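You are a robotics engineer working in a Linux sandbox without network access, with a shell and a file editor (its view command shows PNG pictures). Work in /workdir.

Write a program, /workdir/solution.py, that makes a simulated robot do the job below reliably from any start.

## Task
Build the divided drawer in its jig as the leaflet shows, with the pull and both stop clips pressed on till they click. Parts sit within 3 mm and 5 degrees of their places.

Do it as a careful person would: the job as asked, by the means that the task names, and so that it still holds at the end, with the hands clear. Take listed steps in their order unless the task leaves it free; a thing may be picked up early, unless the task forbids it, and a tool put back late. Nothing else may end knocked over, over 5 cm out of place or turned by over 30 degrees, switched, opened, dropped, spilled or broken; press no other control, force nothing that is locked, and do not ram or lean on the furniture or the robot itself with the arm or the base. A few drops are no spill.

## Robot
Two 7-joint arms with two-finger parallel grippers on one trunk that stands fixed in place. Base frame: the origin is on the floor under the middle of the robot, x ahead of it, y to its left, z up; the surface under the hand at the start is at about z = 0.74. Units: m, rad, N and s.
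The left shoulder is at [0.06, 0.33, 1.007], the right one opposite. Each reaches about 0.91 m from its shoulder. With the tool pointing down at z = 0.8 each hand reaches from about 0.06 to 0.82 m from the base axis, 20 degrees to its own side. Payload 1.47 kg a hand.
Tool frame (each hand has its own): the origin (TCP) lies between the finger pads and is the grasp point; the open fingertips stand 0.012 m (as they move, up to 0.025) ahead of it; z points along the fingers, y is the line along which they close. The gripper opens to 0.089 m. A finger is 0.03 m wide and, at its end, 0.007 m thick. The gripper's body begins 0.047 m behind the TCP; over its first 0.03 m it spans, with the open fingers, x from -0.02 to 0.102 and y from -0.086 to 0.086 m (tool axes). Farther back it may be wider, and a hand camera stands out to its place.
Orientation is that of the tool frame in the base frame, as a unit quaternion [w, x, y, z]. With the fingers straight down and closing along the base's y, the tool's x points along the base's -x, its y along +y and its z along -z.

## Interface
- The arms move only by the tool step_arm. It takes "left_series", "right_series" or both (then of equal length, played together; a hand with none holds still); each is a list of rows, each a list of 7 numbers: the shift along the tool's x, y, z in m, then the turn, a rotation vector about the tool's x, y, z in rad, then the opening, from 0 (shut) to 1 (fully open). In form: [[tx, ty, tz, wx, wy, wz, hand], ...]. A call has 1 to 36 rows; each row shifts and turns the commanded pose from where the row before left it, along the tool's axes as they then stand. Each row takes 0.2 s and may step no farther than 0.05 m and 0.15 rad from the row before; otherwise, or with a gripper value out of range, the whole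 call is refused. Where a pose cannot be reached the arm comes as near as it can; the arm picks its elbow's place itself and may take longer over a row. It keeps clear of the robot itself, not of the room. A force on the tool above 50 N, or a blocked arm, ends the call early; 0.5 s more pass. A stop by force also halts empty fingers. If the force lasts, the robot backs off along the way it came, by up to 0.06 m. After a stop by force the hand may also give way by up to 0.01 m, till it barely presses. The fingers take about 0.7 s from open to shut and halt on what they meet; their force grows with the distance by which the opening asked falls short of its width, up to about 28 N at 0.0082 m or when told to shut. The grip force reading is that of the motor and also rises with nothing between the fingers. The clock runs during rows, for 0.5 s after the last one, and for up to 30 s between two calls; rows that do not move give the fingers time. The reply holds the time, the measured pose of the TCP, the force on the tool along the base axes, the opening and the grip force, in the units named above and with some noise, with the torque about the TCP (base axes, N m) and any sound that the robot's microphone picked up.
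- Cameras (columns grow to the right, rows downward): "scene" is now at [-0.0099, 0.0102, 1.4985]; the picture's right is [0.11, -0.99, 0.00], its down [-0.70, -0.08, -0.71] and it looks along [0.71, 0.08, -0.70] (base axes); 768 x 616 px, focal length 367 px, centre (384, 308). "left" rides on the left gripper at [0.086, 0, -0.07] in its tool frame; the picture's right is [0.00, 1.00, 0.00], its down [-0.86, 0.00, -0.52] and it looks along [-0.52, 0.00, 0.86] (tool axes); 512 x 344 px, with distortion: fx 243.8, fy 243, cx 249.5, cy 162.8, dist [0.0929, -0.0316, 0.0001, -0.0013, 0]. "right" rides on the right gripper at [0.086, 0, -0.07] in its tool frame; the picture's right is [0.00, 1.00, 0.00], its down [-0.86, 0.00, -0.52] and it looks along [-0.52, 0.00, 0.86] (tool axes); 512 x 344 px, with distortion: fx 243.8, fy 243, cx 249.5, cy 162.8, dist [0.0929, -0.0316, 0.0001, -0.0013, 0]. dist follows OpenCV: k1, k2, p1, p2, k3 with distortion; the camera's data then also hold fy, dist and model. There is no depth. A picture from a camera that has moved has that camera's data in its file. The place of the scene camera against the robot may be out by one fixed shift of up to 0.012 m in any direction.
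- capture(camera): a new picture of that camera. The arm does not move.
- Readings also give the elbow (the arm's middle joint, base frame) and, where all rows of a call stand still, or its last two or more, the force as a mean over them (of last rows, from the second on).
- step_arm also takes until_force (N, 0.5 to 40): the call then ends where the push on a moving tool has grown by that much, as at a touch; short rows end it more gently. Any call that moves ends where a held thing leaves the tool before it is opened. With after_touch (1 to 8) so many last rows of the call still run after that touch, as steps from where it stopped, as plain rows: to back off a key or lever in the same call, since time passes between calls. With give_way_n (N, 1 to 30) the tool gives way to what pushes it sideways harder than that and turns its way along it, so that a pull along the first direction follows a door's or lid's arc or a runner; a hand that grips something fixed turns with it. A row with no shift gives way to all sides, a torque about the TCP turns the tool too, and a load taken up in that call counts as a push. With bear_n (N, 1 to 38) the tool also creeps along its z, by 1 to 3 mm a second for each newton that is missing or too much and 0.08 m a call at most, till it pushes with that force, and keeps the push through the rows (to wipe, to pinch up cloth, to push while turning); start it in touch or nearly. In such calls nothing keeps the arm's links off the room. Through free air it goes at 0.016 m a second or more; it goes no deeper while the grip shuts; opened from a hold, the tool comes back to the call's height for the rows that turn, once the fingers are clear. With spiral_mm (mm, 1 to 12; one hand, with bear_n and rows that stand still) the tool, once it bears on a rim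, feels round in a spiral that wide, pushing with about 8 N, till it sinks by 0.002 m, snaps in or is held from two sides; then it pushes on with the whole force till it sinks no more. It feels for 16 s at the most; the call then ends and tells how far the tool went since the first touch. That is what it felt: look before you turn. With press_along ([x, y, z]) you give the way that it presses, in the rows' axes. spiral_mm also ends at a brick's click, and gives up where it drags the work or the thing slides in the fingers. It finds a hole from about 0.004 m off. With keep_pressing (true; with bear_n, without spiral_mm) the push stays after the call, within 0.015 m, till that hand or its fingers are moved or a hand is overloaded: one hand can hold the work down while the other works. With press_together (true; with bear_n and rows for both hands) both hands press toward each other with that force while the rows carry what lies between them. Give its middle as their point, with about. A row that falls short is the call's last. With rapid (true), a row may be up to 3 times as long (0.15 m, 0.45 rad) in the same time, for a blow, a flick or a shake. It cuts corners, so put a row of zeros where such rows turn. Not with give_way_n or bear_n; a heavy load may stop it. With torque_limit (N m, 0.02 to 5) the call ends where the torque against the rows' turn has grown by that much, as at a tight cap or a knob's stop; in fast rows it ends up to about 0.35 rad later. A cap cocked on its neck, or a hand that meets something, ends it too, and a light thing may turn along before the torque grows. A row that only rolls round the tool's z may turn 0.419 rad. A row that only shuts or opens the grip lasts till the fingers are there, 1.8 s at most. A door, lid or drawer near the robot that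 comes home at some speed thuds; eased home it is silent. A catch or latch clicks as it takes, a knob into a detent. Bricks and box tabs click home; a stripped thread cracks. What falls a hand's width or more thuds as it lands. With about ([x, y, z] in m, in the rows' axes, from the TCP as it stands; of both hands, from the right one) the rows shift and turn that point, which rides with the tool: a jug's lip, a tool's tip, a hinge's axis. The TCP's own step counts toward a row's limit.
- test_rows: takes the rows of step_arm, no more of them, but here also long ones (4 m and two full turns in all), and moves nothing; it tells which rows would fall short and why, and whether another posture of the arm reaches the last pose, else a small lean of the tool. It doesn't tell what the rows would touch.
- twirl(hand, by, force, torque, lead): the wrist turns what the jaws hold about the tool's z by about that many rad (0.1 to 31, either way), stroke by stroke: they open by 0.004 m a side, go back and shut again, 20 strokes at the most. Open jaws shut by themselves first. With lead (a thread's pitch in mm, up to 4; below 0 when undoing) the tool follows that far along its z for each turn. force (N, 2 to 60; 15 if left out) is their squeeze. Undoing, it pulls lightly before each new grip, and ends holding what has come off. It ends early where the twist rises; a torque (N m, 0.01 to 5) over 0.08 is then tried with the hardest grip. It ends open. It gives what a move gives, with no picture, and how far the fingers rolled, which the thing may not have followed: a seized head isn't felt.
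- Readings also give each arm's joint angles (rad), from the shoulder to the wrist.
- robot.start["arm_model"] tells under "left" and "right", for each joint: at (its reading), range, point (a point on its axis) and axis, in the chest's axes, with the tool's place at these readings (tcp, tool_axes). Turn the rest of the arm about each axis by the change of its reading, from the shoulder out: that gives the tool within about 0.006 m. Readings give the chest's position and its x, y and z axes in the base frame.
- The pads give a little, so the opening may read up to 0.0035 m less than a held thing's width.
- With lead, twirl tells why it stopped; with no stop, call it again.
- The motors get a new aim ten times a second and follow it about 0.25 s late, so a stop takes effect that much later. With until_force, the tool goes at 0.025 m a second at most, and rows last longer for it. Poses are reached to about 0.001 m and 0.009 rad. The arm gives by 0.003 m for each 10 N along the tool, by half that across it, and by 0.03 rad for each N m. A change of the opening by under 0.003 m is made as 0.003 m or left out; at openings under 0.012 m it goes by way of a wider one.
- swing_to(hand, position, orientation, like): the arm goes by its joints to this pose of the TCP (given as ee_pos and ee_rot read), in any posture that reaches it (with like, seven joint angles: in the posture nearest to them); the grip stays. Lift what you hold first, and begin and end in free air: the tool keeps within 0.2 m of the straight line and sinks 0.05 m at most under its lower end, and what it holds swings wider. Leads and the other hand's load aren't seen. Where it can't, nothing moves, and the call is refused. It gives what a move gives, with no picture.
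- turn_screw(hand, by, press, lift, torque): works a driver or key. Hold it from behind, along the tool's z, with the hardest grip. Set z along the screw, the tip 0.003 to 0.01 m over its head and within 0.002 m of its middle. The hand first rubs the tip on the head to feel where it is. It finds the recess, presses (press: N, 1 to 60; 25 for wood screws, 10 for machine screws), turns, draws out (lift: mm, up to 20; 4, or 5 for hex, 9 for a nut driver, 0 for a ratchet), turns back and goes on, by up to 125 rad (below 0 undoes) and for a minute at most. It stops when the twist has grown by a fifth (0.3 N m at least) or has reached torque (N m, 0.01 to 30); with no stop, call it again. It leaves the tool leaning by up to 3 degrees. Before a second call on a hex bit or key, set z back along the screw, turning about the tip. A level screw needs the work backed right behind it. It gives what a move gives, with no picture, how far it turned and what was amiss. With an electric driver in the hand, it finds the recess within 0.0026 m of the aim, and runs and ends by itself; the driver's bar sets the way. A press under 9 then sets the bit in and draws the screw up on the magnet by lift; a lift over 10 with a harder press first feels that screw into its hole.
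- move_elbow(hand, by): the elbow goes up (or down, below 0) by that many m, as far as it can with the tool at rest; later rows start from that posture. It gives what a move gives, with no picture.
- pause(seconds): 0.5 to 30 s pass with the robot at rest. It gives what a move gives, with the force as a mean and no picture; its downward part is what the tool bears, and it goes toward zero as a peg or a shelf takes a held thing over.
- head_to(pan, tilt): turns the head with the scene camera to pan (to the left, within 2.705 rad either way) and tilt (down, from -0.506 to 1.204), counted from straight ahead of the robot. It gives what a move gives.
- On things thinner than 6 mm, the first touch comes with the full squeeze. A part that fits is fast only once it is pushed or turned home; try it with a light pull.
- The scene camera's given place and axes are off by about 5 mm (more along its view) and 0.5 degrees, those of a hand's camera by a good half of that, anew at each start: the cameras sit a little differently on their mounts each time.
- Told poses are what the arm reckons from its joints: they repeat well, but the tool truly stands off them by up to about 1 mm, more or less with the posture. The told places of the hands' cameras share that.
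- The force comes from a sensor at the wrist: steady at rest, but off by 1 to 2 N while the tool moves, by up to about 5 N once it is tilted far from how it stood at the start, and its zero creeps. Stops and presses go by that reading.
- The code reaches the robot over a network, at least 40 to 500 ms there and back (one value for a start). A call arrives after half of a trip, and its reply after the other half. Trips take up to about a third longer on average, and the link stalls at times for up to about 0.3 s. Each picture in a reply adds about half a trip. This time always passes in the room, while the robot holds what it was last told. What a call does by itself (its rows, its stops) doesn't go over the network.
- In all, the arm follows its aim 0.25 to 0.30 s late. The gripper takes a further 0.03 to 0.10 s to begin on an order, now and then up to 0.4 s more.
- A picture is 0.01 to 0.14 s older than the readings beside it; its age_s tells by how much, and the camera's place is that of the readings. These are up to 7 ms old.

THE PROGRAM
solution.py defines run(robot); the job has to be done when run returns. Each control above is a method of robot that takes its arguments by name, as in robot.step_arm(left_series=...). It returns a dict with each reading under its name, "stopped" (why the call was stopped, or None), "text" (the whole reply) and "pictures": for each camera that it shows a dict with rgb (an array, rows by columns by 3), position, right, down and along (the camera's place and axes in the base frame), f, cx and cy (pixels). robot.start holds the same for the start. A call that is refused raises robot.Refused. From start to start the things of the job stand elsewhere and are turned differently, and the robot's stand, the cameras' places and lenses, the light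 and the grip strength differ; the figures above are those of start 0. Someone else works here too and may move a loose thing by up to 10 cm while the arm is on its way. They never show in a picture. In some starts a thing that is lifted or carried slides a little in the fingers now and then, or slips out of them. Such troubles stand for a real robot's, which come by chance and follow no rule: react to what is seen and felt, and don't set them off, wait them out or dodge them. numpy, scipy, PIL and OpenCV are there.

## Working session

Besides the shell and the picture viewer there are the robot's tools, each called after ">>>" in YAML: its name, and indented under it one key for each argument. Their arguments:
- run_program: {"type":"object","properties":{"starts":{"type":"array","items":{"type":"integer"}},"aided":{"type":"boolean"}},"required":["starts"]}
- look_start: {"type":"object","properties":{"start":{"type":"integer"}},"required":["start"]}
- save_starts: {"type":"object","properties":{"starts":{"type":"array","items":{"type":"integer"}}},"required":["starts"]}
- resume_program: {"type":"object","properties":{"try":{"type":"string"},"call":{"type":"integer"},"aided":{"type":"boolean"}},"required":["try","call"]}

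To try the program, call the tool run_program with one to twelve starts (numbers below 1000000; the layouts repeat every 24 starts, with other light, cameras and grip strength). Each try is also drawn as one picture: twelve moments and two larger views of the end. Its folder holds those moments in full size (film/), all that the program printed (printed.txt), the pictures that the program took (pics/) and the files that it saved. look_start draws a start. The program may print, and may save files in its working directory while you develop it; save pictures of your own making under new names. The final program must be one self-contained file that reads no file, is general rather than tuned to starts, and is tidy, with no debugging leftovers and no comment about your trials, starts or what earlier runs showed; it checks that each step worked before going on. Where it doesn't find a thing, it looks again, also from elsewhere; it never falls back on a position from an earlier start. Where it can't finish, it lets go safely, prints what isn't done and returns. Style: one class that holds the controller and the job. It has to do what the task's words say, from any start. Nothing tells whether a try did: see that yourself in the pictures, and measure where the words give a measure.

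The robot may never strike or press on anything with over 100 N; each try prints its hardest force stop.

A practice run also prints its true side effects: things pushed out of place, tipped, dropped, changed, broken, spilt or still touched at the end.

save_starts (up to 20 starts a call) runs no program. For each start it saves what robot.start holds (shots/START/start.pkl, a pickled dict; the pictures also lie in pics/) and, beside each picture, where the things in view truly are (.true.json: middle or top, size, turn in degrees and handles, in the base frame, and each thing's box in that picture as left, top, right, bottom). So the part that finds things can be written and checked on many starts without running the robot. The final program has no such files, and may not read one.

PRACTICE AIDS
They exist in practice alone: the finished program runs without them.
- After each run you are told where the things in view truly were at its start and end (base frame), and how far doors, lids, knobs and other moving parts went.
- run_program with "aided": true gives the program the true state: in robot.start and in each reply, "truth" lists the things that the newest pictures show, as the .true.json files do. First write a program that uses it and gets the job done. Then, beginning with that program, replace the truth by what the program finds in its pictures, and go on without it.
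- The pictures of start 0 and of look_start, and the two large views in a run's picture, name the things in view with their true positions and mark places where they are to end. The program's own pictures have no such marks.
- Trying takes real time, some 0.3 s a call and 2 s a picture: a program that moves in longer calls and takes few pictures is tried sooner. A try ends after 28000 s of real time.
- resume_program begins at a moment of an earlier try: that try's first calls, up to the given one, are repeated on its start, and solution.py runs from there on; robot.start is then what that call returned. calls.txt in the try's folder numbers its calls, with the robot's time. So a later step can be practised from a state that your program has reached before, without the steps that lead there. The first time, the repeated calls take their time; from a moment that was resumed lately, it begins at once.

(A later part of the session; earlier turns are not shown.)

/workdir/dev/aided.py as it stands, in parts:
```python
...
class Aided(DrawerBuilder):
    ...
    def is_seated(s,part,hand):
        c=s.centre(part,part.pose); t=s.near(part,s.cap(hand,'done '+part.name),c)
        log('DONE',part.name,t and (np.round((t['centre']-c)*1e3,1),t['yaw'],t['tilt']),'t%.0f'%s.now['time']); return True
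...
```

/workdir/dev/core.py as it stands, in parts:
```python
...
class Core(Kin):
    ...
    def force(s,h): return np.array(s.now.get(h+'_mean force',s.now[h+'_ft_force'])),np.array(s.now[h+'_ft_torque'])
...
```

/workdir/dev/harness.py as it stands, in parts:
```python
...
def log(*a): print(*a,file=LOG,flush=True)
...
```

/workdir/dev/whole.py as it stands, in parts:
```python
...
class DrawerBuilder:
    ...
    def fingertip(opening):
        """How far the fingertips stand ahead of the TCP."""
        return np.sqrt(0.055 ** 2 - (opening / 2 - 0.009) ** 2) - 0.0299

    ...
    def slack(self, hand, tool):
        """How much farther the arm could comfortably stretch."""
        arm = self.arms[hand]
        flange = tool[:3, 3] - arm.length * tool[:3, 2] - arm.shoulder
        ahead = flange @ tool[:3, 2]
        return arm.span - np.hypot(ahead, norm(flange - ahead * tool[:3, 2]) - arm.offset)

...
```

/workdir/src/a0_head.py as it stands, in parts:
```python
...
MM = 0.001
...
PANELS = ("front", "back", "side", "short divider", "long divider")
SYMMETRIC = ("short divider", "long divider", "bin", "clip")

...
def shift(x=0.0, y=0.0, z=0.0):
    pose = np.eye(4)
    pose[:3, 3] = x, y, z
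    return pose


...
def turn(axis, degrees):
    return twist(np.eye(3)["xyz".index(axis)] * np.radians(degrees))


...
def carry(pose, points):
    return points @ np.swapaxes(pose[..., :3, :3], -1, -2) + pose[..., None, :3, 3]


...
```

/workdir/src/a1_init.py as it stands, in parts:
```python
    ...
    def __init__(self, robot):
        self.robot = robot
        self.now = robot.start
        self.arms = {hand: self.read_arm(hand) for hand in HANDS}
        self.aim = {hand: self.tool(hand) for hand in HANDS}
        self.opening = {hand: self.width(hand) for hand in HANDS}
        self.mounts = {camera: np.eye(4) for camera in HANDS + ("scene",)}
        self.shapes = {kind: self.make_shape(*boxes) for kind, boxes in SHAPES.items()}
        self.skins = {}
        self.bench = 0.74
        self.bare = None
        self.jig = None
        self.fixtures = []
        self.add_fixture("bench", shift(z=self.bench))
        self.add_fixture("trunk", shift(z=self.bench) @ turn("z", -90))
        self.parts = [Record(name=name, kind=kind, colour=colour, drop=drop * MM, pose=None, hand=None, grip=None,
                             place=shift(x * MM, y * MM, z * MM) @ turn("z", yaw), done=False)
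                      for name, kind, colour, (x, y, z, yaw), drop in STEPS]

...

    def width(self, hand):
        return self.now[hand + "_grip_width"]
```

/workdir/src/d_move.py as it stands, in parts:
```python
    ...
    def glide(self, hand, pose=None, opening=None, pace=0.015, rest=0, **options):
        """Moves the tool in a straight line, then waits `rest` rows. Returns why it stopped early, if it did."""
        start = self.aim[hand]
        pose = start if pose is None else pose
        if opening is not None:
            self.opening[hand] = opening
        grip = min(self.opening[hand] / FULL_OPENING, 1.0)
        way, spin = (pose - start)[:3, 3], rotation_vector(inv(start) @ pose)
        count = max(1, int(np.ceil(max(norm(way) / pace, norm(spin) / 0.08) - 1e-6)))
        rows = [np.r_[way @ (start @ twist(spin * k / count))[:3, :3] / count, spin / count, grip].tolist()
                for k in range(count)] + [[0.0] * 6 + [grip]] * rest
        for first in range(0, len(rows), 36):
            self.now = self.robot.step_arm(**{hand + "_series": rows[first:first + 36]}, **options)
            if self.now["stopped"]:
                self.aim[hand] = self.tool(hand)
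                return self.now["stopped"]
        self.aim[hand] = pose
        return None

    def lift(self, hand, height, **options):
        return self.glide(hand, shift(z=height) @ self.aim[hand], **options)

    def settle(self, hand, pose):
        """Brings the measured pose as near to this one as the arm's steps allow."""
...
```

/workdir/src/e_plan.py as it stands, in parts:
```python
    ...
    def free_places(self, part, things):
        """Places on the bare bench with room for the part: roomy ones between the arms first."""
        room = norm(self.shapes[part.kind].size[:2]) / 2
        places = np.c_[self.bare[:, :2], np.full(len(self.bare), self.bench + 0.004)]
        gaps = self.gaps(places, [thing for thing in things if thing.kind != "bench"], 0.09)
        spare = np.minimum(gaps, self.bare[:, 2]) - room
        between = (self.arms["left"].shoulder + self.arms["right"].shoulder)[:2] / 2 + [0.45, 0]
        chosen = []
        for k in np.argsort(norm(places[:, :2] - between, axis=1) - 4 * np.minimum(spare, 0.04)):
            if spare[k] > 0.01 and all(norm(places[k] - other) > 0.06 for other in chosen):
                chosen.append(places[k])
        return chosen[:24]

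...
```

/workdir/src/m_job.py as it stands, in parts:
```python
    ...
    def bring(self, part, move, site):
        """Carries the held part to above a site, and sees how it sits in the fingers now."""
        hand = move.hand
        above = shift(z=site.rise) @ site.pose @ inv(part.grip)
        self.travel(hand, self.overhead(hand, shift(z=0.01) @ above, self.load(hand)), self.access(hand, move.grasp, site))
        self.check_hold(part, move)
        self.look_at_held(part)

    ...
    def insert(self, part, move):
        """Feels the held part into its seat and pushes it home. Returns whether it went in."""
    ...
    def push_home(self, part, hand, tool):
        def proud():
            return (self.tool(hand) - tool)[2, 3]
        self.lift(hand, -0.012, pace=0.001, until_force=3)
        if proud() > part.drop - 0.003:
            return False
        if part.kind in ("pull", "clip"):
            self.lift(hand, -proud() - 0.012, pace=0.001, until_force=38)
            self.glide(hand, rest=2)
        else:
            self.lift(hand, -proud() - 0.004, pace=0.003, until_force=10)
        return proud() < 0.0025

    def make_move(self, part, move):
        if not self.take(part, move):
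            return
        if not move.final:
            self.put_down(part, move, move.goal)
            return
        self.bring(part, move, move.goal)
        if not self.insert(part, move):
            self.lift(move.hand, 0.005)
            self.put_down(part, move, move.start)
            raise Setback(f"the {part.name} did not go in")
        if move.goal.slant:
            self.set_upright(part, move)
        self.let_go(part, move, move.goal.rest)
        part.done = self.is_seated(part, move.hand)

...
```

```bash
cd /workdir; python3 - <<'E'
s=open('src/m_job.py').read()
s=s.replace('''        if part.kind in ("pull", "clip"):
            self.lift(hand, -proud() - 0.012, pace=0.001, until_force=38)
            self.glide(hand, rest=2)
        else:
            self.lift(hand, -proud() - 0.004, pace=0.003, until_force=10)
        return proud() < 0.0025
''','''        self.lift(hand, -proud() - 0.005, pace=0.001 if part.kind in PRESS_POINTS else 0.003, until_force=8)
        return proud() < 0.0025

    def press_on(self, part, hand):
        """Presses on a clip or the pull with shut fingertips, harder and harder till it clicks."""
        point = carry(part.pose, np.array([PRESS_POINTS[part.kind]]) * MM)[0]
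        for extra in range(0, 30, 5):
            tool = self.aim[hand] @ turn("y", extra)
            tip = [-0.0156 * np.clip(tool[2, 0] / 0.08, -1, 1), 0, self.fingertip(0)]
            tool[:3, 3] = point - tool[:3, :3] @ tip
            if min(self.slack(hand, tool), self.slack(hand, shift(z=0.012) @ tool)) > -0.002:
                break
        clicks = self.clicks
        self.glide(hand, shift(z=0.012) @ tool, opening=0, rest=2)
        self.settle(hand, shift(z=0.012) @ tool)
        above, unloaded = self.aim[hand], self.force(hand)
        self.lift(hand, -0.012, pace=0.002, until_force=4)
        for _ in range(12):
            if self.clicks > clicks or (self.force(hand) - unloaded)[2] > 39 or self.lift(hand, -0.003, pace=0.001):
                break
        self.glide(hand, above, pace=0.004)
        self.lift(hand, 0.01, rest=1)
        return self.clicks > clicks
''')
s=s.replace('''        self.bring(part, move, move.goal)
        if not self.insert''','''        self.bring(part, move, move.goal)
        clicks = self.clicks
        if not self.insert''')
s=s.replace('''        part.done = self.is_seated(part, move.hand)''','''        fast = part.kind not in PRESS_POINTS or self.clicks > clicks or self.press_on(part, move.hand)
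        part.done = self.is_seated(part, move.hand) and fast''')
open('src/m_job.py','w').write(s)
s=open('src/a0_head.py').read()
s=s.replace('''SYMMETRIC = ''','''PRESS_POINTS = {"pull": (0, 9.75, 14), "clip": (0, 0, 28)}
SYMMETRIC = ''')
open('src/a0_head.py','w').write(s)
s=open('src/a1_init.py').read()
s=s.replace("        self.skins = {}\n","        self.skins = {}\n        self.clicks = 0\n")
s=s.replace('''    def width(self, hand):''','''    def force(self, hand):
        return np.array(self.now[hand + "_ft_force"])

    def width(self, hand):''')
open('src/a1_init.py','w').write(s)
s=open('src/d_move.py').read()
s=s.replace('''            if self.now["stopped"]:
                self.aim[hand] = self.tool(hand)
                return''','''            self.clicks += any(sound in str(self.now.get("heard")) for sound in ("snap", "click"))
            if self.now["stopped"]:
                self.aim[hand] = self.tool(hand)
                return''')
open('src/d_move.py','w').write(s)
s=open('src/e_plan.py').read()
s=s.replace('''if thing.kind != "bench"], 0.09)
        spare = np.minimum(gaps, self.bare[:, 2]) - room''','''if thing.kind != "bench"], 0.13)
        spare = np.minimum(gaps, self.bare[:, 2]) - room''')
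s=s.replace('''np.argsort(norm(places[:, :2] - between, axis=1) - 4 * np.minimum(spare, 0.04))''','''np.argsort(norm(places[:, :2] - between, axis=1) - 3 * np.minimum(spare, 0.03) - 3 * gaps)''')
open('src/e_plan.py','w').write(s)
E
cat > solution.py <<'E'
import sys; sys.path.insert(0,'/workdir/dev')
from aided import run
E
cat > dev/lg.sh <<'E'
# compact view of a log: moves, setbacks, results, stops
for d in "$@"; do echo "== $d"; grep -E '^(layout|leaflet|MOVE|DONE|SETBACK|FAIL|.*Error|.*REFUSED|.*stopped)' $d/log.txt | sed -E 's/array//; s/np.float64//g' | awk '/^leaflet/{if(l++)next} /^MOVE/{printf "\n%s", substr($0,6); next} /^DONE/{sub(/^DONE [a-z ]+/,""); printf " => %s",$0; next} {printf " | %s",$0}' | cut -c1-220; echo; done
E
```

```text
(no output)
```

>>> run_program:
  starts: [9,13,18,3]
  aided: true

```text
start 9: the program ran to its end; ended at 840 s after 499 calls; force stops 0; side effects: none; picture: runs/015_start9/film.png
truly, at the start (base frame, m): drawer front middle [0.7, 0.345, 0.778], turned 0.0 degrees; drawer back middle [0.7, 0.295, 0.778], turned 0.0 degrees; drawer side middle [0.71, -0.338, 0.774], turned 0.0 degrees; short divider middle [0.705, 0.152, 0.765], turned 0.0 degrees; long divider middle [0.7, 0.245, 0.765], turned 0.0 degrees; drawer side middle [0.71, -0.385, 0.774], turned 0.0 degrees; short divider middle [0.705, -0.292, 0.765], turned 0.0 degrees; long divider middle [0.7, 0.198, 0.765], turned 0.0 degrees; drawer bin middle [0.893, -0.326, 0.762], turned 84.0 degrees; drawer bin middle [0.55, -0.373, 0.762], turned 175.0 degrees; drawer bin middle [0.908, -0.484, 0.762], turned -143.0 degrees; stop clip middle [0.845, -0.572, 0.75], turned -106.0 degrees; stop clip middle [0.683, -0.253, 0.75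], turned 79.0 degrees; edge pull middle [0.55, -0.56, 0.747], turned -161.0 degrees
truly, at the end (base frame, m): drawer front middle [0.613, -0.07, 0.781], turned -90.0 degrees; drawer back middle [0.807, -0.07, 0.781], turned -90.0 degrees; drawer side middle [0.71, 0.065, 0.784], turned 0.0 degrees; short divider middle [0.71, -0.026, 0.775], turned 0.0 degrees; long divider middle [0.679, -0.07, 0.775], turned -90.0 degrees; drawer side middle [0.71, -0.204, 0.784], turned 180.0 degrees; short divider middle [0.71, -0.113, 0.775], turned 0.0 degrees; long divider middle [0.741, -0.069, 0.775], turned 90.0 degrees; drawer bin middle [0.774, 0.018, 0.776], turned 90.0 degrees; drawer bin middle [0.773, -0.07, 0.776], turned -90.0 degrees; drawer bin middle [0.773, -0.158, 0.776], turned -90.0 degrees; stop clip middle [0.807, -0.16, 0.815], turned -90.0 degrees; stop clip middle [0.807, 0.02, 0.815], turned 90.0 degrees; edge pull middle [0.603, -0.07, 0.808], turned -90.0 degrees

start 13: the program ran to its end; ended at 0 s after 0 calls; force stops 0; side effects: none; picture: runs/015_start13/film.png
truly, at the start (base frame, m): drawer front middle [0.7, 0.445, 0.778], turned 0.0 degrees; drawer back middle [0.7, 0.395, 0.778], turned 0.0 degrees; drawer side middle [0.71, -0.238, 0.774], turned 0.0 degrees; short divider middle [0.705, 0.252, 0.765], turned 0.0 degrees; long divider middle [0.7, 0.345, 0.765], turned 0.0 degrees; drawer side middle [0.71, -0.285, 0.774], turned 0.0 degrees; short divider middle [0.705, -0.192, 0.765], turned 0.0 degrees; long divider middle [0.7, 0.298, 0.765], turned 0.0 degrees; drawer bin middle [0.871, -0.466, 0.762], turned -37.0 degrees; drawer bin middle [0.668, -0.415, 0.762], turned -98.0 degrees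; drawer bin middle [0.793, -0.373, 0.762], turned -2.0 degrees; stop clip middle [0.569, 0.059, 0.75], turned 143.0 degrees; stop clip middle [0.538, -0.011, 0.75], turned -130.0 degrees; edge pull middle [0.565, -0.436, 0.747], turned -180.0 degrees; drawer bottom middle [0.71, 0.03, 0.747], turned -90.0 degrees
truly, at the end (base frame, m): drawer front middle [0.7, 0.445, 0.778], turned 0.0 degrees; drawer back middle [0.7, 0.395, 0.778], turned 0.0 degrees; drawer side middle [0.71, -0.238, 0.774], turned 0.0 degrees; short divider middle [0.705, 0.252, 0.765], turned 0.0 degrees; long divider middle [0.7, 0.345, 0.765], turned 0.0 degrees; drawer side middle [0.71, -0.285, 0.774], turned 0.0 degrees; short divider middle [0.705, -0.192, 0.765], turned 0.0 degrees; long divider middle [0.7, 0.298, 0.765], turned 0.0 degrees; drawer bin middle [0.871, -0.466, 0.762], turned -37.0 degrees; drawer bin middle [0.668, -0.415, 0.762], turned -98.0 degrees; drawer bin middle [0.793, -0.373, 0.762], turned -2.0 degrees; stop clip middle [0.569, 0.059, 0.75], turned 143.0 degrees; stop clip middle [0.538, -0.011, 0.75], turned -130.0 degrees; edge pull middle [0.565, -0.436, 0.747], turned -180.0 degrees; drawer bottom middle [0.71, 0.03, 0.747], turned -90.0 degrees
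ERR

start 18: the program ran to its end; ended at 340 s after 203 calls; force stops 0; side effects: none; picture: runs/015_start18/film.png
truly, at the start (base frame, m): drawer front middle [0.65, 0.295, 0.778], turned 0.0 degrees; drawer back middle [0.65, 0.245, 0.778], turned 0.0 degrees; drawer side middle [0.66, -0.388, 0.774], turned 0.0 degrees; short divider middle [0.655, 0.102, 0.765], turned 0.0 degrees; long divider middle [0.65, 0.195, 0.765], turned 0.0 degrees; drawer side middle [0.66, -0.435, 0.774], turned 0.0 degrees; short divider middle [0.655, -0.342, 0.765], turned 0.0 degrees; long divider middle [0.65, 0.148, 0.765], turned 0.0 degrees; drawer bin middle [0.925, -0.34, 0.762], turned 176.0 degrees; drawer bin middle [0.754, -0.514, 0.762], turned 177.0 degrees; drawer bin middle [0.874, -0.588, 0.762], turned -163.0 degrees; stop clip middle [0.649, -0.3, 0.75], turned 86.0 degrees; stop clip middle [0.518, -0.278, 0.75], turned 105.0 degrees; edge pull middle [0.501, -0.453, 0.747], turned -12.0 degrees; drawer bottom middle [0.66, -0.12, 0.747], turned -90.0 degrees
truly, at the end (base frame, m): drawer front middle [0.563, -0.12, 0.781], turned -90.0 degrees; drawer back middle [0.757, -0.12, 0.781], turned -90.0 degrees; drawer side middle [0.66, 0.014, 0.784], turned 0.0 degrees; short divider middle [0.66, -0.077, 0.775], turned 0.0 degrees; long divider middle [0.65, 0.195, 0.765], turned 0.0 degrees; drawer side middle [0.66, -0.254, 0.784], turned 180.0 degrees; short divider middle [0.66, -0.164, 0.775], turned 0.0 degrees; long divider middle [0.675, 0.086, 0.766], turned -20.0 degrees; drawer bin middle [0.874, -0.588, 0.762], turned -163.0 degrees; drawer bottom middle [0.66, -0.12, 0.747], turned -90.0 degrees; drawer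 leaflet middle [0.957, -0.015, 0.873], turned -83.0 degrees
ERR

start 3: the program ran to its end; ended at 540 s after 348 calls; force stops 0; side effects: dw stop1 is still touched; picture: runs/015_start3/film.png
truly, at the start (base frame, m): drawer front middle [0.45, 0.445, 0.778], turned 0.0 degrees; drawer back middle [0.45, 0.395, 0.778], turned 0.0 degrees; drawer side middle [0.46, -0.238, 0.774], turned 0.0 degrees; short divider middle [0.455, 0.252, 0.765], turned 0.0 degrees; long divider middle [0.45, 0.345, 0.765], turned 0.0 degrees; drawer side middle [0.46, -0.285, 0.774], turned 0.0 degrees; short divider middle [0.455, -0.192, 0.765], turned 0.0 degrees; long divider middle [0.45, 0.298, 0.765], turned 0.0 degrees; drawer bin middle [0.53, -0.392, 0.762], turned 43.0 degrees; drawer bin middle [0.721, -0.404, 0.762], turned 59.0 degrees; drawer bin middle [0.377, -0.398, 0.762], turned 40.0 degrees; stop clip middle [0.382, -0.155, 0.75], turned 70.0 degrees; stop clip middle [0.285, -0.188, 0.75], turned -91.0 degrees; edge pull middle [0.283, -0.42, 0.747], turned 149.0 degrees; drawer bottom middle [0.46, 0.03, 0.747], turned -90.0 degrees; drawer leaflet middle [0.788, -0.055, 0.873], turned -85.0 degrees
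truly, at the end (base frame, m): drawer front middle [0.363, 0.03, 0.781], turned -90.0 degrees; drawer back middle [0.558, 0.03, 0.781], turned -90.0 degrees; drawer side middle [0.461, 0.164, 0.784], turned 0.0 degrees; short divider middle [0.46, 0.074, 0.775], turned 0.0 degrees; long divider middle [0.429, 0.03, 0.775], turned -90.0 degrees; drawer side middle [0.461, -0.104, 0.784], turned 180.0 degrees; short divider middle [0.461, -0.014, 0.775], turned 0.0 degrees; long divider middle [0.492, 0.03, 0.775], turned -90.0 degrees; drawer bin middle [0.523, 0.03, 0.776], turned 90.0 degrees; drawer bin middle [0.523, -0.058, 0.776], turned 90.0 degrees; stop clip middle [0.382, -0.155, 0.855], turned 70.0 degrees; stop clip middle [0.285, -0.188, 0.75], turned -91.0 degrees; edge pull middle [0.353, 0.03, 0.808], turned -90.0 degrees; drawer bottom middle [0.46, 0.03, 0.747], turned -90.0 degrees; drawer leaflet middle [0.788, -0.055, 0.873], turned -85.0 degrees
ERR
```

```bash
cd /workdir; ls; ls src dev; wc -l src/* dev/*.py; ls runs; cat dev/lg.sh
```

```text
dev
pics
runs
shots
solution.py
src
start0
dev:
__pycache__
a.png
aided.py
allplan.sh
b.png
body.py
build.py
c.png
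cal005.npy
core.py
d.png
grid.py
harness.py
kin.py
lg.sh
lib0.py
m.py
m0.png
m1.png
mont.py
p1.txt
p2.txt
plan_test.py
survey_run.py
t.py
t2.py
truth.py
vis0.py
whole.py
why.py

src:
a0_head.py
a1_init.py
b_shape.py
c_arm.py
d_move.py
e_plan.py
m_job.py
   106 src/a0_head.py
    43 src/a1_init.py
    88 src/b_shape.py
    61 src/c_arm.py
   107 src/d_move.py
   188 src/e_plan.py
   170 src/m_job.py
    86 dev/aided.py
    51 dev/body.py
     4 dev/build.py
    41 dev/core.py
    25 dev/grid.py
    27 dev/harness.py
    42 dev/kin.py
    36 dev/lib0.py
    17 dev/m.py
    10 dev/mont.py
    54 dev/plan_test.py
    43 dev/survey_run.py
    38 dev/t.py
    10 dev/t2.py
     6 dev/truth.py
    38 dev/vis0.py
   763 dev/whole.py
    38 dev/why.py
  2092 total
002_start1
004_start1
005_start1
006_start1
007_start13
008_start13
009_start1
010_start1
011_start10
011_start20
011_start3
011_start6
012_start1
012_start9
013_start10
014_start10
015_start13
015_start18
015_start3
015_start9
# compact view of a log: moves, setbacks, results, stops
for d in "$@"; do echo "== $d"; grep -E '^(layout|leaflet|MOVE|DONE|SETBACK|FAIL|.*Error|.*REFUSED|.*stopped)' $d/log.txt | sed -E 's/array//; s/np.float64//g' | awk '/^leaflet/{if(l++)next} /^MOVE/{printf "\n%s", substr($0,6); next} /^DONE/{sub(/^DONE [a-z ]+/,""); printf " => %s",$0; next} {printf " | %s",$0}' | cut -c1-220; echo; done
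```

```bash
cd /workdir; cat src/a0_head.py src/a1_init.py src/b_shape.py
```

```text
"""Builds the divided drawer in its jig, with two arms, three cameras and the sense of touch.

Poses are 4 x 4 matrices in the base frame and lengths are metres, except in the tables of boxes,
which are in millimetres. A part's frame has its origin in the middle of its foot, x along its
length and z up. The jig's frame lies on the bench under the middle of the drawer, x to the back.
"""
import itertools
from types import SimpleNamespace as Record

import cv2
import numpy as np
from numpy.linalg import inv, norm
from scipy import ndimage
from scipy.optimize import least_squares
from scipy.spatial.transform import Rotation

MM = 0.001
HANDS = ("left", "right")
FULL_OPENING = 0.0888
PARTITION = 0.004
TURN_STEP = np.radians(0.5)

# Boxes are (x from, x to, y from, y to, z from, z to) and count for both signs of x.
# A shape is its solid boxes less its hollow ones.
WALL = [(0, 150, -8, 8, 0, 68)]
WALL_SLOTS = [(39.1, 47.9, 0, 8, 0, 68), (129.3, 138.7, 4, 8, 0, 68), (128.3, 139.7, 0, 4, 0, 68)]
SHAPES = {
    "bottom": ([(0, 105, -150, 150, 0, 7), (0, 89, -150, 150, 0, 13.5)], []),
    "felt": ([(0, 88.2, -127, 127, 5, 13.7)], []),
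    "front": (WALL, WALL_SLOTS + [(0, 25.5, -8, 8, 65, 68)]),
    "back": (WALL, WALL_SLOTS + [(76.5, 101.5, -8, 8, 65, 68)]),
    "side": ([(0, 89, -6, 6, 0, 61), (89, 92.7, -4.4, 4.4, 0, 61), (92.7, 96.5, -5.3, 5.3, 0, 61)],
             [(27.1, 35.9, 1.2, 6, 0, 61)]),
    "short divider": ([(0, 96, -4, 4, 0, 42)], [(26.75, 36.25, -4, 4, 20, 42)]),
    "long divider": ([(0, 132, -4, 4, 0, 42)], [(38.75, 48.25, -4, 4, 0, 22)]),
    "bin": ([(0, 38, -25, 25, 0, 44)], [(2, 35.5, -22.5, 22.5, 2.5, 44)]),
    "pull": ([(0, 25, -21, 21, 0, 14)], [(0, 25, 1.5, 18, 0, 11), (0, 25, -18, -1.5, 0, 11)]),
    "clip": ([(0, 12, -11.5, 11.5, 0, 14), (0, 12, -4, 4, 14, 28)], [(0, 12, -8.5, 8.5, 0, 11)]),
    "jig": ([(0, 121, -166, 166, 0, 5), (56, 121, 151, 166, 0, 21), (56, 121, -166, -151, 0, 21),
             (106, 121, 81, 166, 0, 21), (106, 121, -166, -81, 0, 21)], []),
    "rack": ([(0, 65, -24, 24, -4, 0), (45, 65, -24, 24, 0, 18.5)], []),
    "leaflet": ([(0, 215, -4, 12, 0, 310)], []),
    "bench": ([(0, 2000, -2000, 2000, -500, 0)], []),
    "trunk": ([(0, 50, -80, 20, 0, 850), (255, 405, -15, 135, 0, 330)], []),
}
PANELS = ("front", "back", "side", "short divider", "long divider")
PRESS_POINTS = {"pull": (0, 9.75, 14), "clip": (0, 0, 28)}
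SYMMETRIC = ("short divider", "long divider", "bin", "clip")

# The leaflet's steps: name, shape, colour, place in the jig (mm, mm, mm, degrees), and how far
# the part has to go down (mm) from where it first meets the others.
STEPS = [
    ("back", "back", "pale", (97, 0, 7, 90), 14),
    ("front", "front", "white", (-97, 0, 7, -90), 14),
    ("left side", "side", "pale", (0, 134, 13.7, 180), 61.3),
    ("right side", "side", "pale", (0, -134, 13.7, 0), 61.3),
    ("right short divider", "short divider", "brown", (0, -43.5, 13.7, 0), 61.3),
    ("left short divider", "short divider", "brown", (0, 43.5, 13.7, 0), 61.3),
    ("far long divider", "long divider", "brown", (31.5, 0, 13.7, 90), 61.3),
    ("near long divider", "long divider", "brown", (-31.5, 0, 13.7, 90), 61.3),
    ("green bin", "bin", "green", (62.2, 87.7, 13.7, 90), 61.3),
    ("yellow bin", "bin", "yellow", (62.2, 0, 13.7, 90), 61.3),
    ("blue bin", "bin", "blue", (62.2, -87.7, 13.7, 90), 61.3),
    ("pull", "pull", "grey", (-106.75, 0, 61, -90), 14),
    ("left clip", "clip", "orange", (97, 89, 61, 90), 14),
    ("right clip", "clip", "orange", (97, -89, 61, 90), 14),
]

# What lies behind the fingers, in the tool's frame: palm, body, wrist, plug, camera and its stalk.
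HAND_BODY = [(-25, 35, -55, 55, -60, -44), (-41, 41, -55, 55, -150, -58), (-41, 41, -41, 41, -240, -150),
             (-60, -40, -21, 21, -121, -77), (69, 113, -24, 24, -100, -63), (40, 70, -12, 12, -135, -85)]


def shift(x=0.0, y=0.0, z=0.0):
    pose = np.eye(4)
    pose[:3, 3] = x, y, z
    return pose


def twist(vector):
    pose = np.eye(4)
    pose[:3, :3] = cv2.Rodrigues(np.asarray(vector, float))[0]
    return pose


def turn(axis, degrees):
    return twist(np.eye(3)["xyz".index(axis)] * np.radians(degrees))


def rotation_vector(pose):
    return Rotation.from_matrix(pose[:3, :3]).as_rotvec()


def carry(pose, points):
    return points @ np.swapaxes(pose[..., :3, :3], -1, -2) + pose[..., None, :3, 3]


def heading(pose):
    return np.degrees(np.arctan2(pose[1, 0], pose[0, 0]))


class Setback(Exception):
    """A step did not work; the message says how."""


class DrawerBuilder:
    """The controller of both arms, and the job."""

    def __init__(self, robot):
        self.robot = robot
        self.now = robot.start
        self.arms = {hand: self.read_arm(hand) for hand in HANDS}
        self.aim = {hand: self.tool(hand) for hand in HANDS}
        self.opening = {hand: self.width(hand) for hand in HANDS}
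        self.mounts = {camera: np.eye(4) for camera in HANDS + ("scene",)}
        self.shapes = {kind: self.make_shape(*boxes) for kind, boxes in SHAPES.items()}
        self.skins = {}
        self.clicks = 0
        self.bench = 0.74
        self.bare = None
        self.jig = None
        self.fixtures = []
        self.add_fixture("bench", shift(z=self.bench))
        self.add_fixture("trunk", shift(z=self.bench) @ turn("z", -90))
        self.parts = [Record(name=name, kind=kind, colour=colour, drop=drop * MM, pose=None, hand=None, grip=None,
                             place=shift(x * MM, y * MM, z * MM) @ turn("z", yaw), done=False)
                      for name, kind, colour, (x, y, z, yaw), drop in STEPS]

    def add_fixture(self, kind, pose):
        self.fixtures.append(Record(name=kind, kind=kind, pose=pose, hand=None))
        return self.fixtures[-1]

    # ------------------------------------------------------------------ readings

    def tool(self, hand):
        w, x, y, z = self.now[hand + "_ee_rot"]
        pose = shift(*self.now[hand + "_ee_pos"])
        pose[:3, :3] = Rotation.from_quat([x, y, z, w]).as_matrix()
        return pose

    def joints(self, hand):
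        return np.array(self.now[hand + "_joint angles"])

    def force(self, hand):
        return np.array(self.now[hand + "_ft_force"])

    def width(self, hand):
        return self.now[hand + "_grip_width"]

    # ------------------------------------------------------------------ shapes and room

    @staticmethod
    def box_skin(boxes, spacing):
        """Points all over the faces of boxes."""
        points = []
        for box in boxes:
            lines = [np.linspace(a, b, int((b - a) / spacing) + 2) for a, b in box.reshape(3, 2)]
            grid = np.stack(np.meshgrid(*lines, indexing="ij"), -1).reshape(-1, 3)
            points.append(grid[((grid == box[0::2]) | (grid == box[1::2])).any(1)])
        return np.vstack(points)

    def make_shape(self, solid, hollow):
        """The boxes that fill a shape, points on its skin, and points along its edges."""
        solid, hollow = ([np.array(box) * MM for a, b, *rest in boxes for box in ((a, b, *rest), (-b, -a, *rest))]
                         for boxes in (solid, hollow))
        cuts = [np.unique([box[2 * k:2 * k + 2] for box in solid + hollow]) for k in range(3)]
        middles = np.stack(np.meshgrid(*[(c[1:] + c[:-1]) / 2 for c in cuts], indexing="ij"), -1)
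        filled = np.zeros(middles.shape[:3], bool)
        for boxes, value in ((solid, True), (hollow, False)):
            for box in boxes:
                filled[((middles > box[0::2]) & (middles < box[1::2])).all(-1)] = value
        cells = []
        for j, k in np.ndindex(filled.shape[1:]):
            for run, in ndimage.find_objects(ndimage.label(filled[:, j, k])[0]):
                cells.append([*cuts[0][[run.start, run.stop]], *cuts[1][j:j + 2], *cuts[2][k:k + 2]])
        edges = []
        for axis in range(3):
            first, second = (axis + 1) % 3, (axis + 2) % 3
            padded = np.pad(filled.transpose(axis, first, second), ((0, 0), (1, 1), (1, 1))).astype(int)
            count = padded[:, 1:, 1:] + padded[:, :-1, 1:] + padded[:, 1:, :-1] + padded[:, :-1, :-1]
            for j, k in np.ndindex(count.shape[1:]):
                for run, in ndimage.find_objects(ndimage.label(count[:, j, k] % 2)[0]):
                    start, end = cuts[axis][[run.start, run.stop]]
                    pieces = int(np.ceil(np.sqrt((end - start) / MM) * 1.5))
                    for place in start + (np.arange(pieces) + 0.75) / (pieces + 0.5) * (end - start):
                        edges.append([np.roll([place, cuts[first][j], cuts[second][k]], axis), np.eye(3)[axis]])
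        cells, edges = np.array(cells), np.array(edges)
        low, high = cells[:, 0::2].min(0), cells[:, 1::2].max(0)
        return Record(cells=cells, skin=self.box_skin(cells, max(0.014, (high - low).max() / 25)),
                      points=edges[:, 0], along=edges[:, 1], size=high - low, middle=(low + high) / 2)

    @staticmethod
    def fingertip(opening):
        """How far the fingertips stand ahead of the TCP."""
        return np.sqrt(0.055 ** 2 - (opening / 2 - 0.009) ** 2) - 0.0299

    def finger_boxes(self, opening):
        tip, half = self.fingertip(opening) / MM, opening / 2 / MM
        boxes = [(-15.6, 15.6, half, half + 7, tip - 38, tip), (-9.5, 9.5, half, half + 13, tip - 40, tip - 9),
                 (-10, 10, half, half + 19, tip - 60, tip - 37), (-10, 10, half, half + 33, -45, -25),
                 (-12, 12, 10, min(half + 52, 87), -60, -32)]
        return np.array([box for a, b, c, d, e, f in boxes for box in ((a, b, c, d, e, f), (a, b, -d, -c, e, f))]) * MM

    def hand_skin(self, opening):
        key = round(opening / MM)
        if key not in self.skins:
            self.skins[key] = np.vstack([self.box_skin(self.finger_boxes(key * MM), 0.008),
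                                         self.box_skin(np.array(HAND_BODY) * MM, 0.014)])
        return self.skins[key]

    def things(self):
        """All that stands on the bench, as far as it is known."""
        return [thing for thing in self.fixtures + self.parts if thing.pose is not None and thing.hand is None]

    def gaps(self, points, things, reach=0.06):
        """Each point's distance from the nearest of the things, up to reach."""
        gaps = np.full(len(points), reach)
        middle, spread = (points.max(0) + points.min(0)) / 2, np.ptp(points, axis=0) / 2
        for thing in things:
            shape, spin, origin = self.shapes[thing.kind], thing.pose[:3, :3], thing.pose[:3, 3]
            half = shape.size / 2 + reach
            if (np.abs((middle - origin) @ spin - shape.middle) > half + spread @ np.abs(spin)).any():
                continue
            local = (points - origin) @ spin
            near = (np.abs(local - shape.middle) < half).all(1)
            if near.any():
                outside = np.maximum(shape.cells[:, 0::2] - local[near, None], local[near, None] - shape.cells[:, 1::2])
                gaps[near] = np.minimum(gaps[near], norm(np.maximum(outside, 0), axis=2).min(1))
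        return gaps

    def is_clear(self, hand, joints, tool, points, things, margin):
        """Whether the forearm, and these points that ride with the tool, keep off the things."""
        pivots = self.forward(hand, joints)[1]
        arm = np.vstack([np.linspace(pivots[3], pivots[4], 8), pivots[6]])
        return (self.gaps(carry(tool, points), things, margin).min() >= margin
                and self.gaps(arm, [thing for thing in things if thing.kind != "trunk"], 0.06).min() >= 0.06)
```

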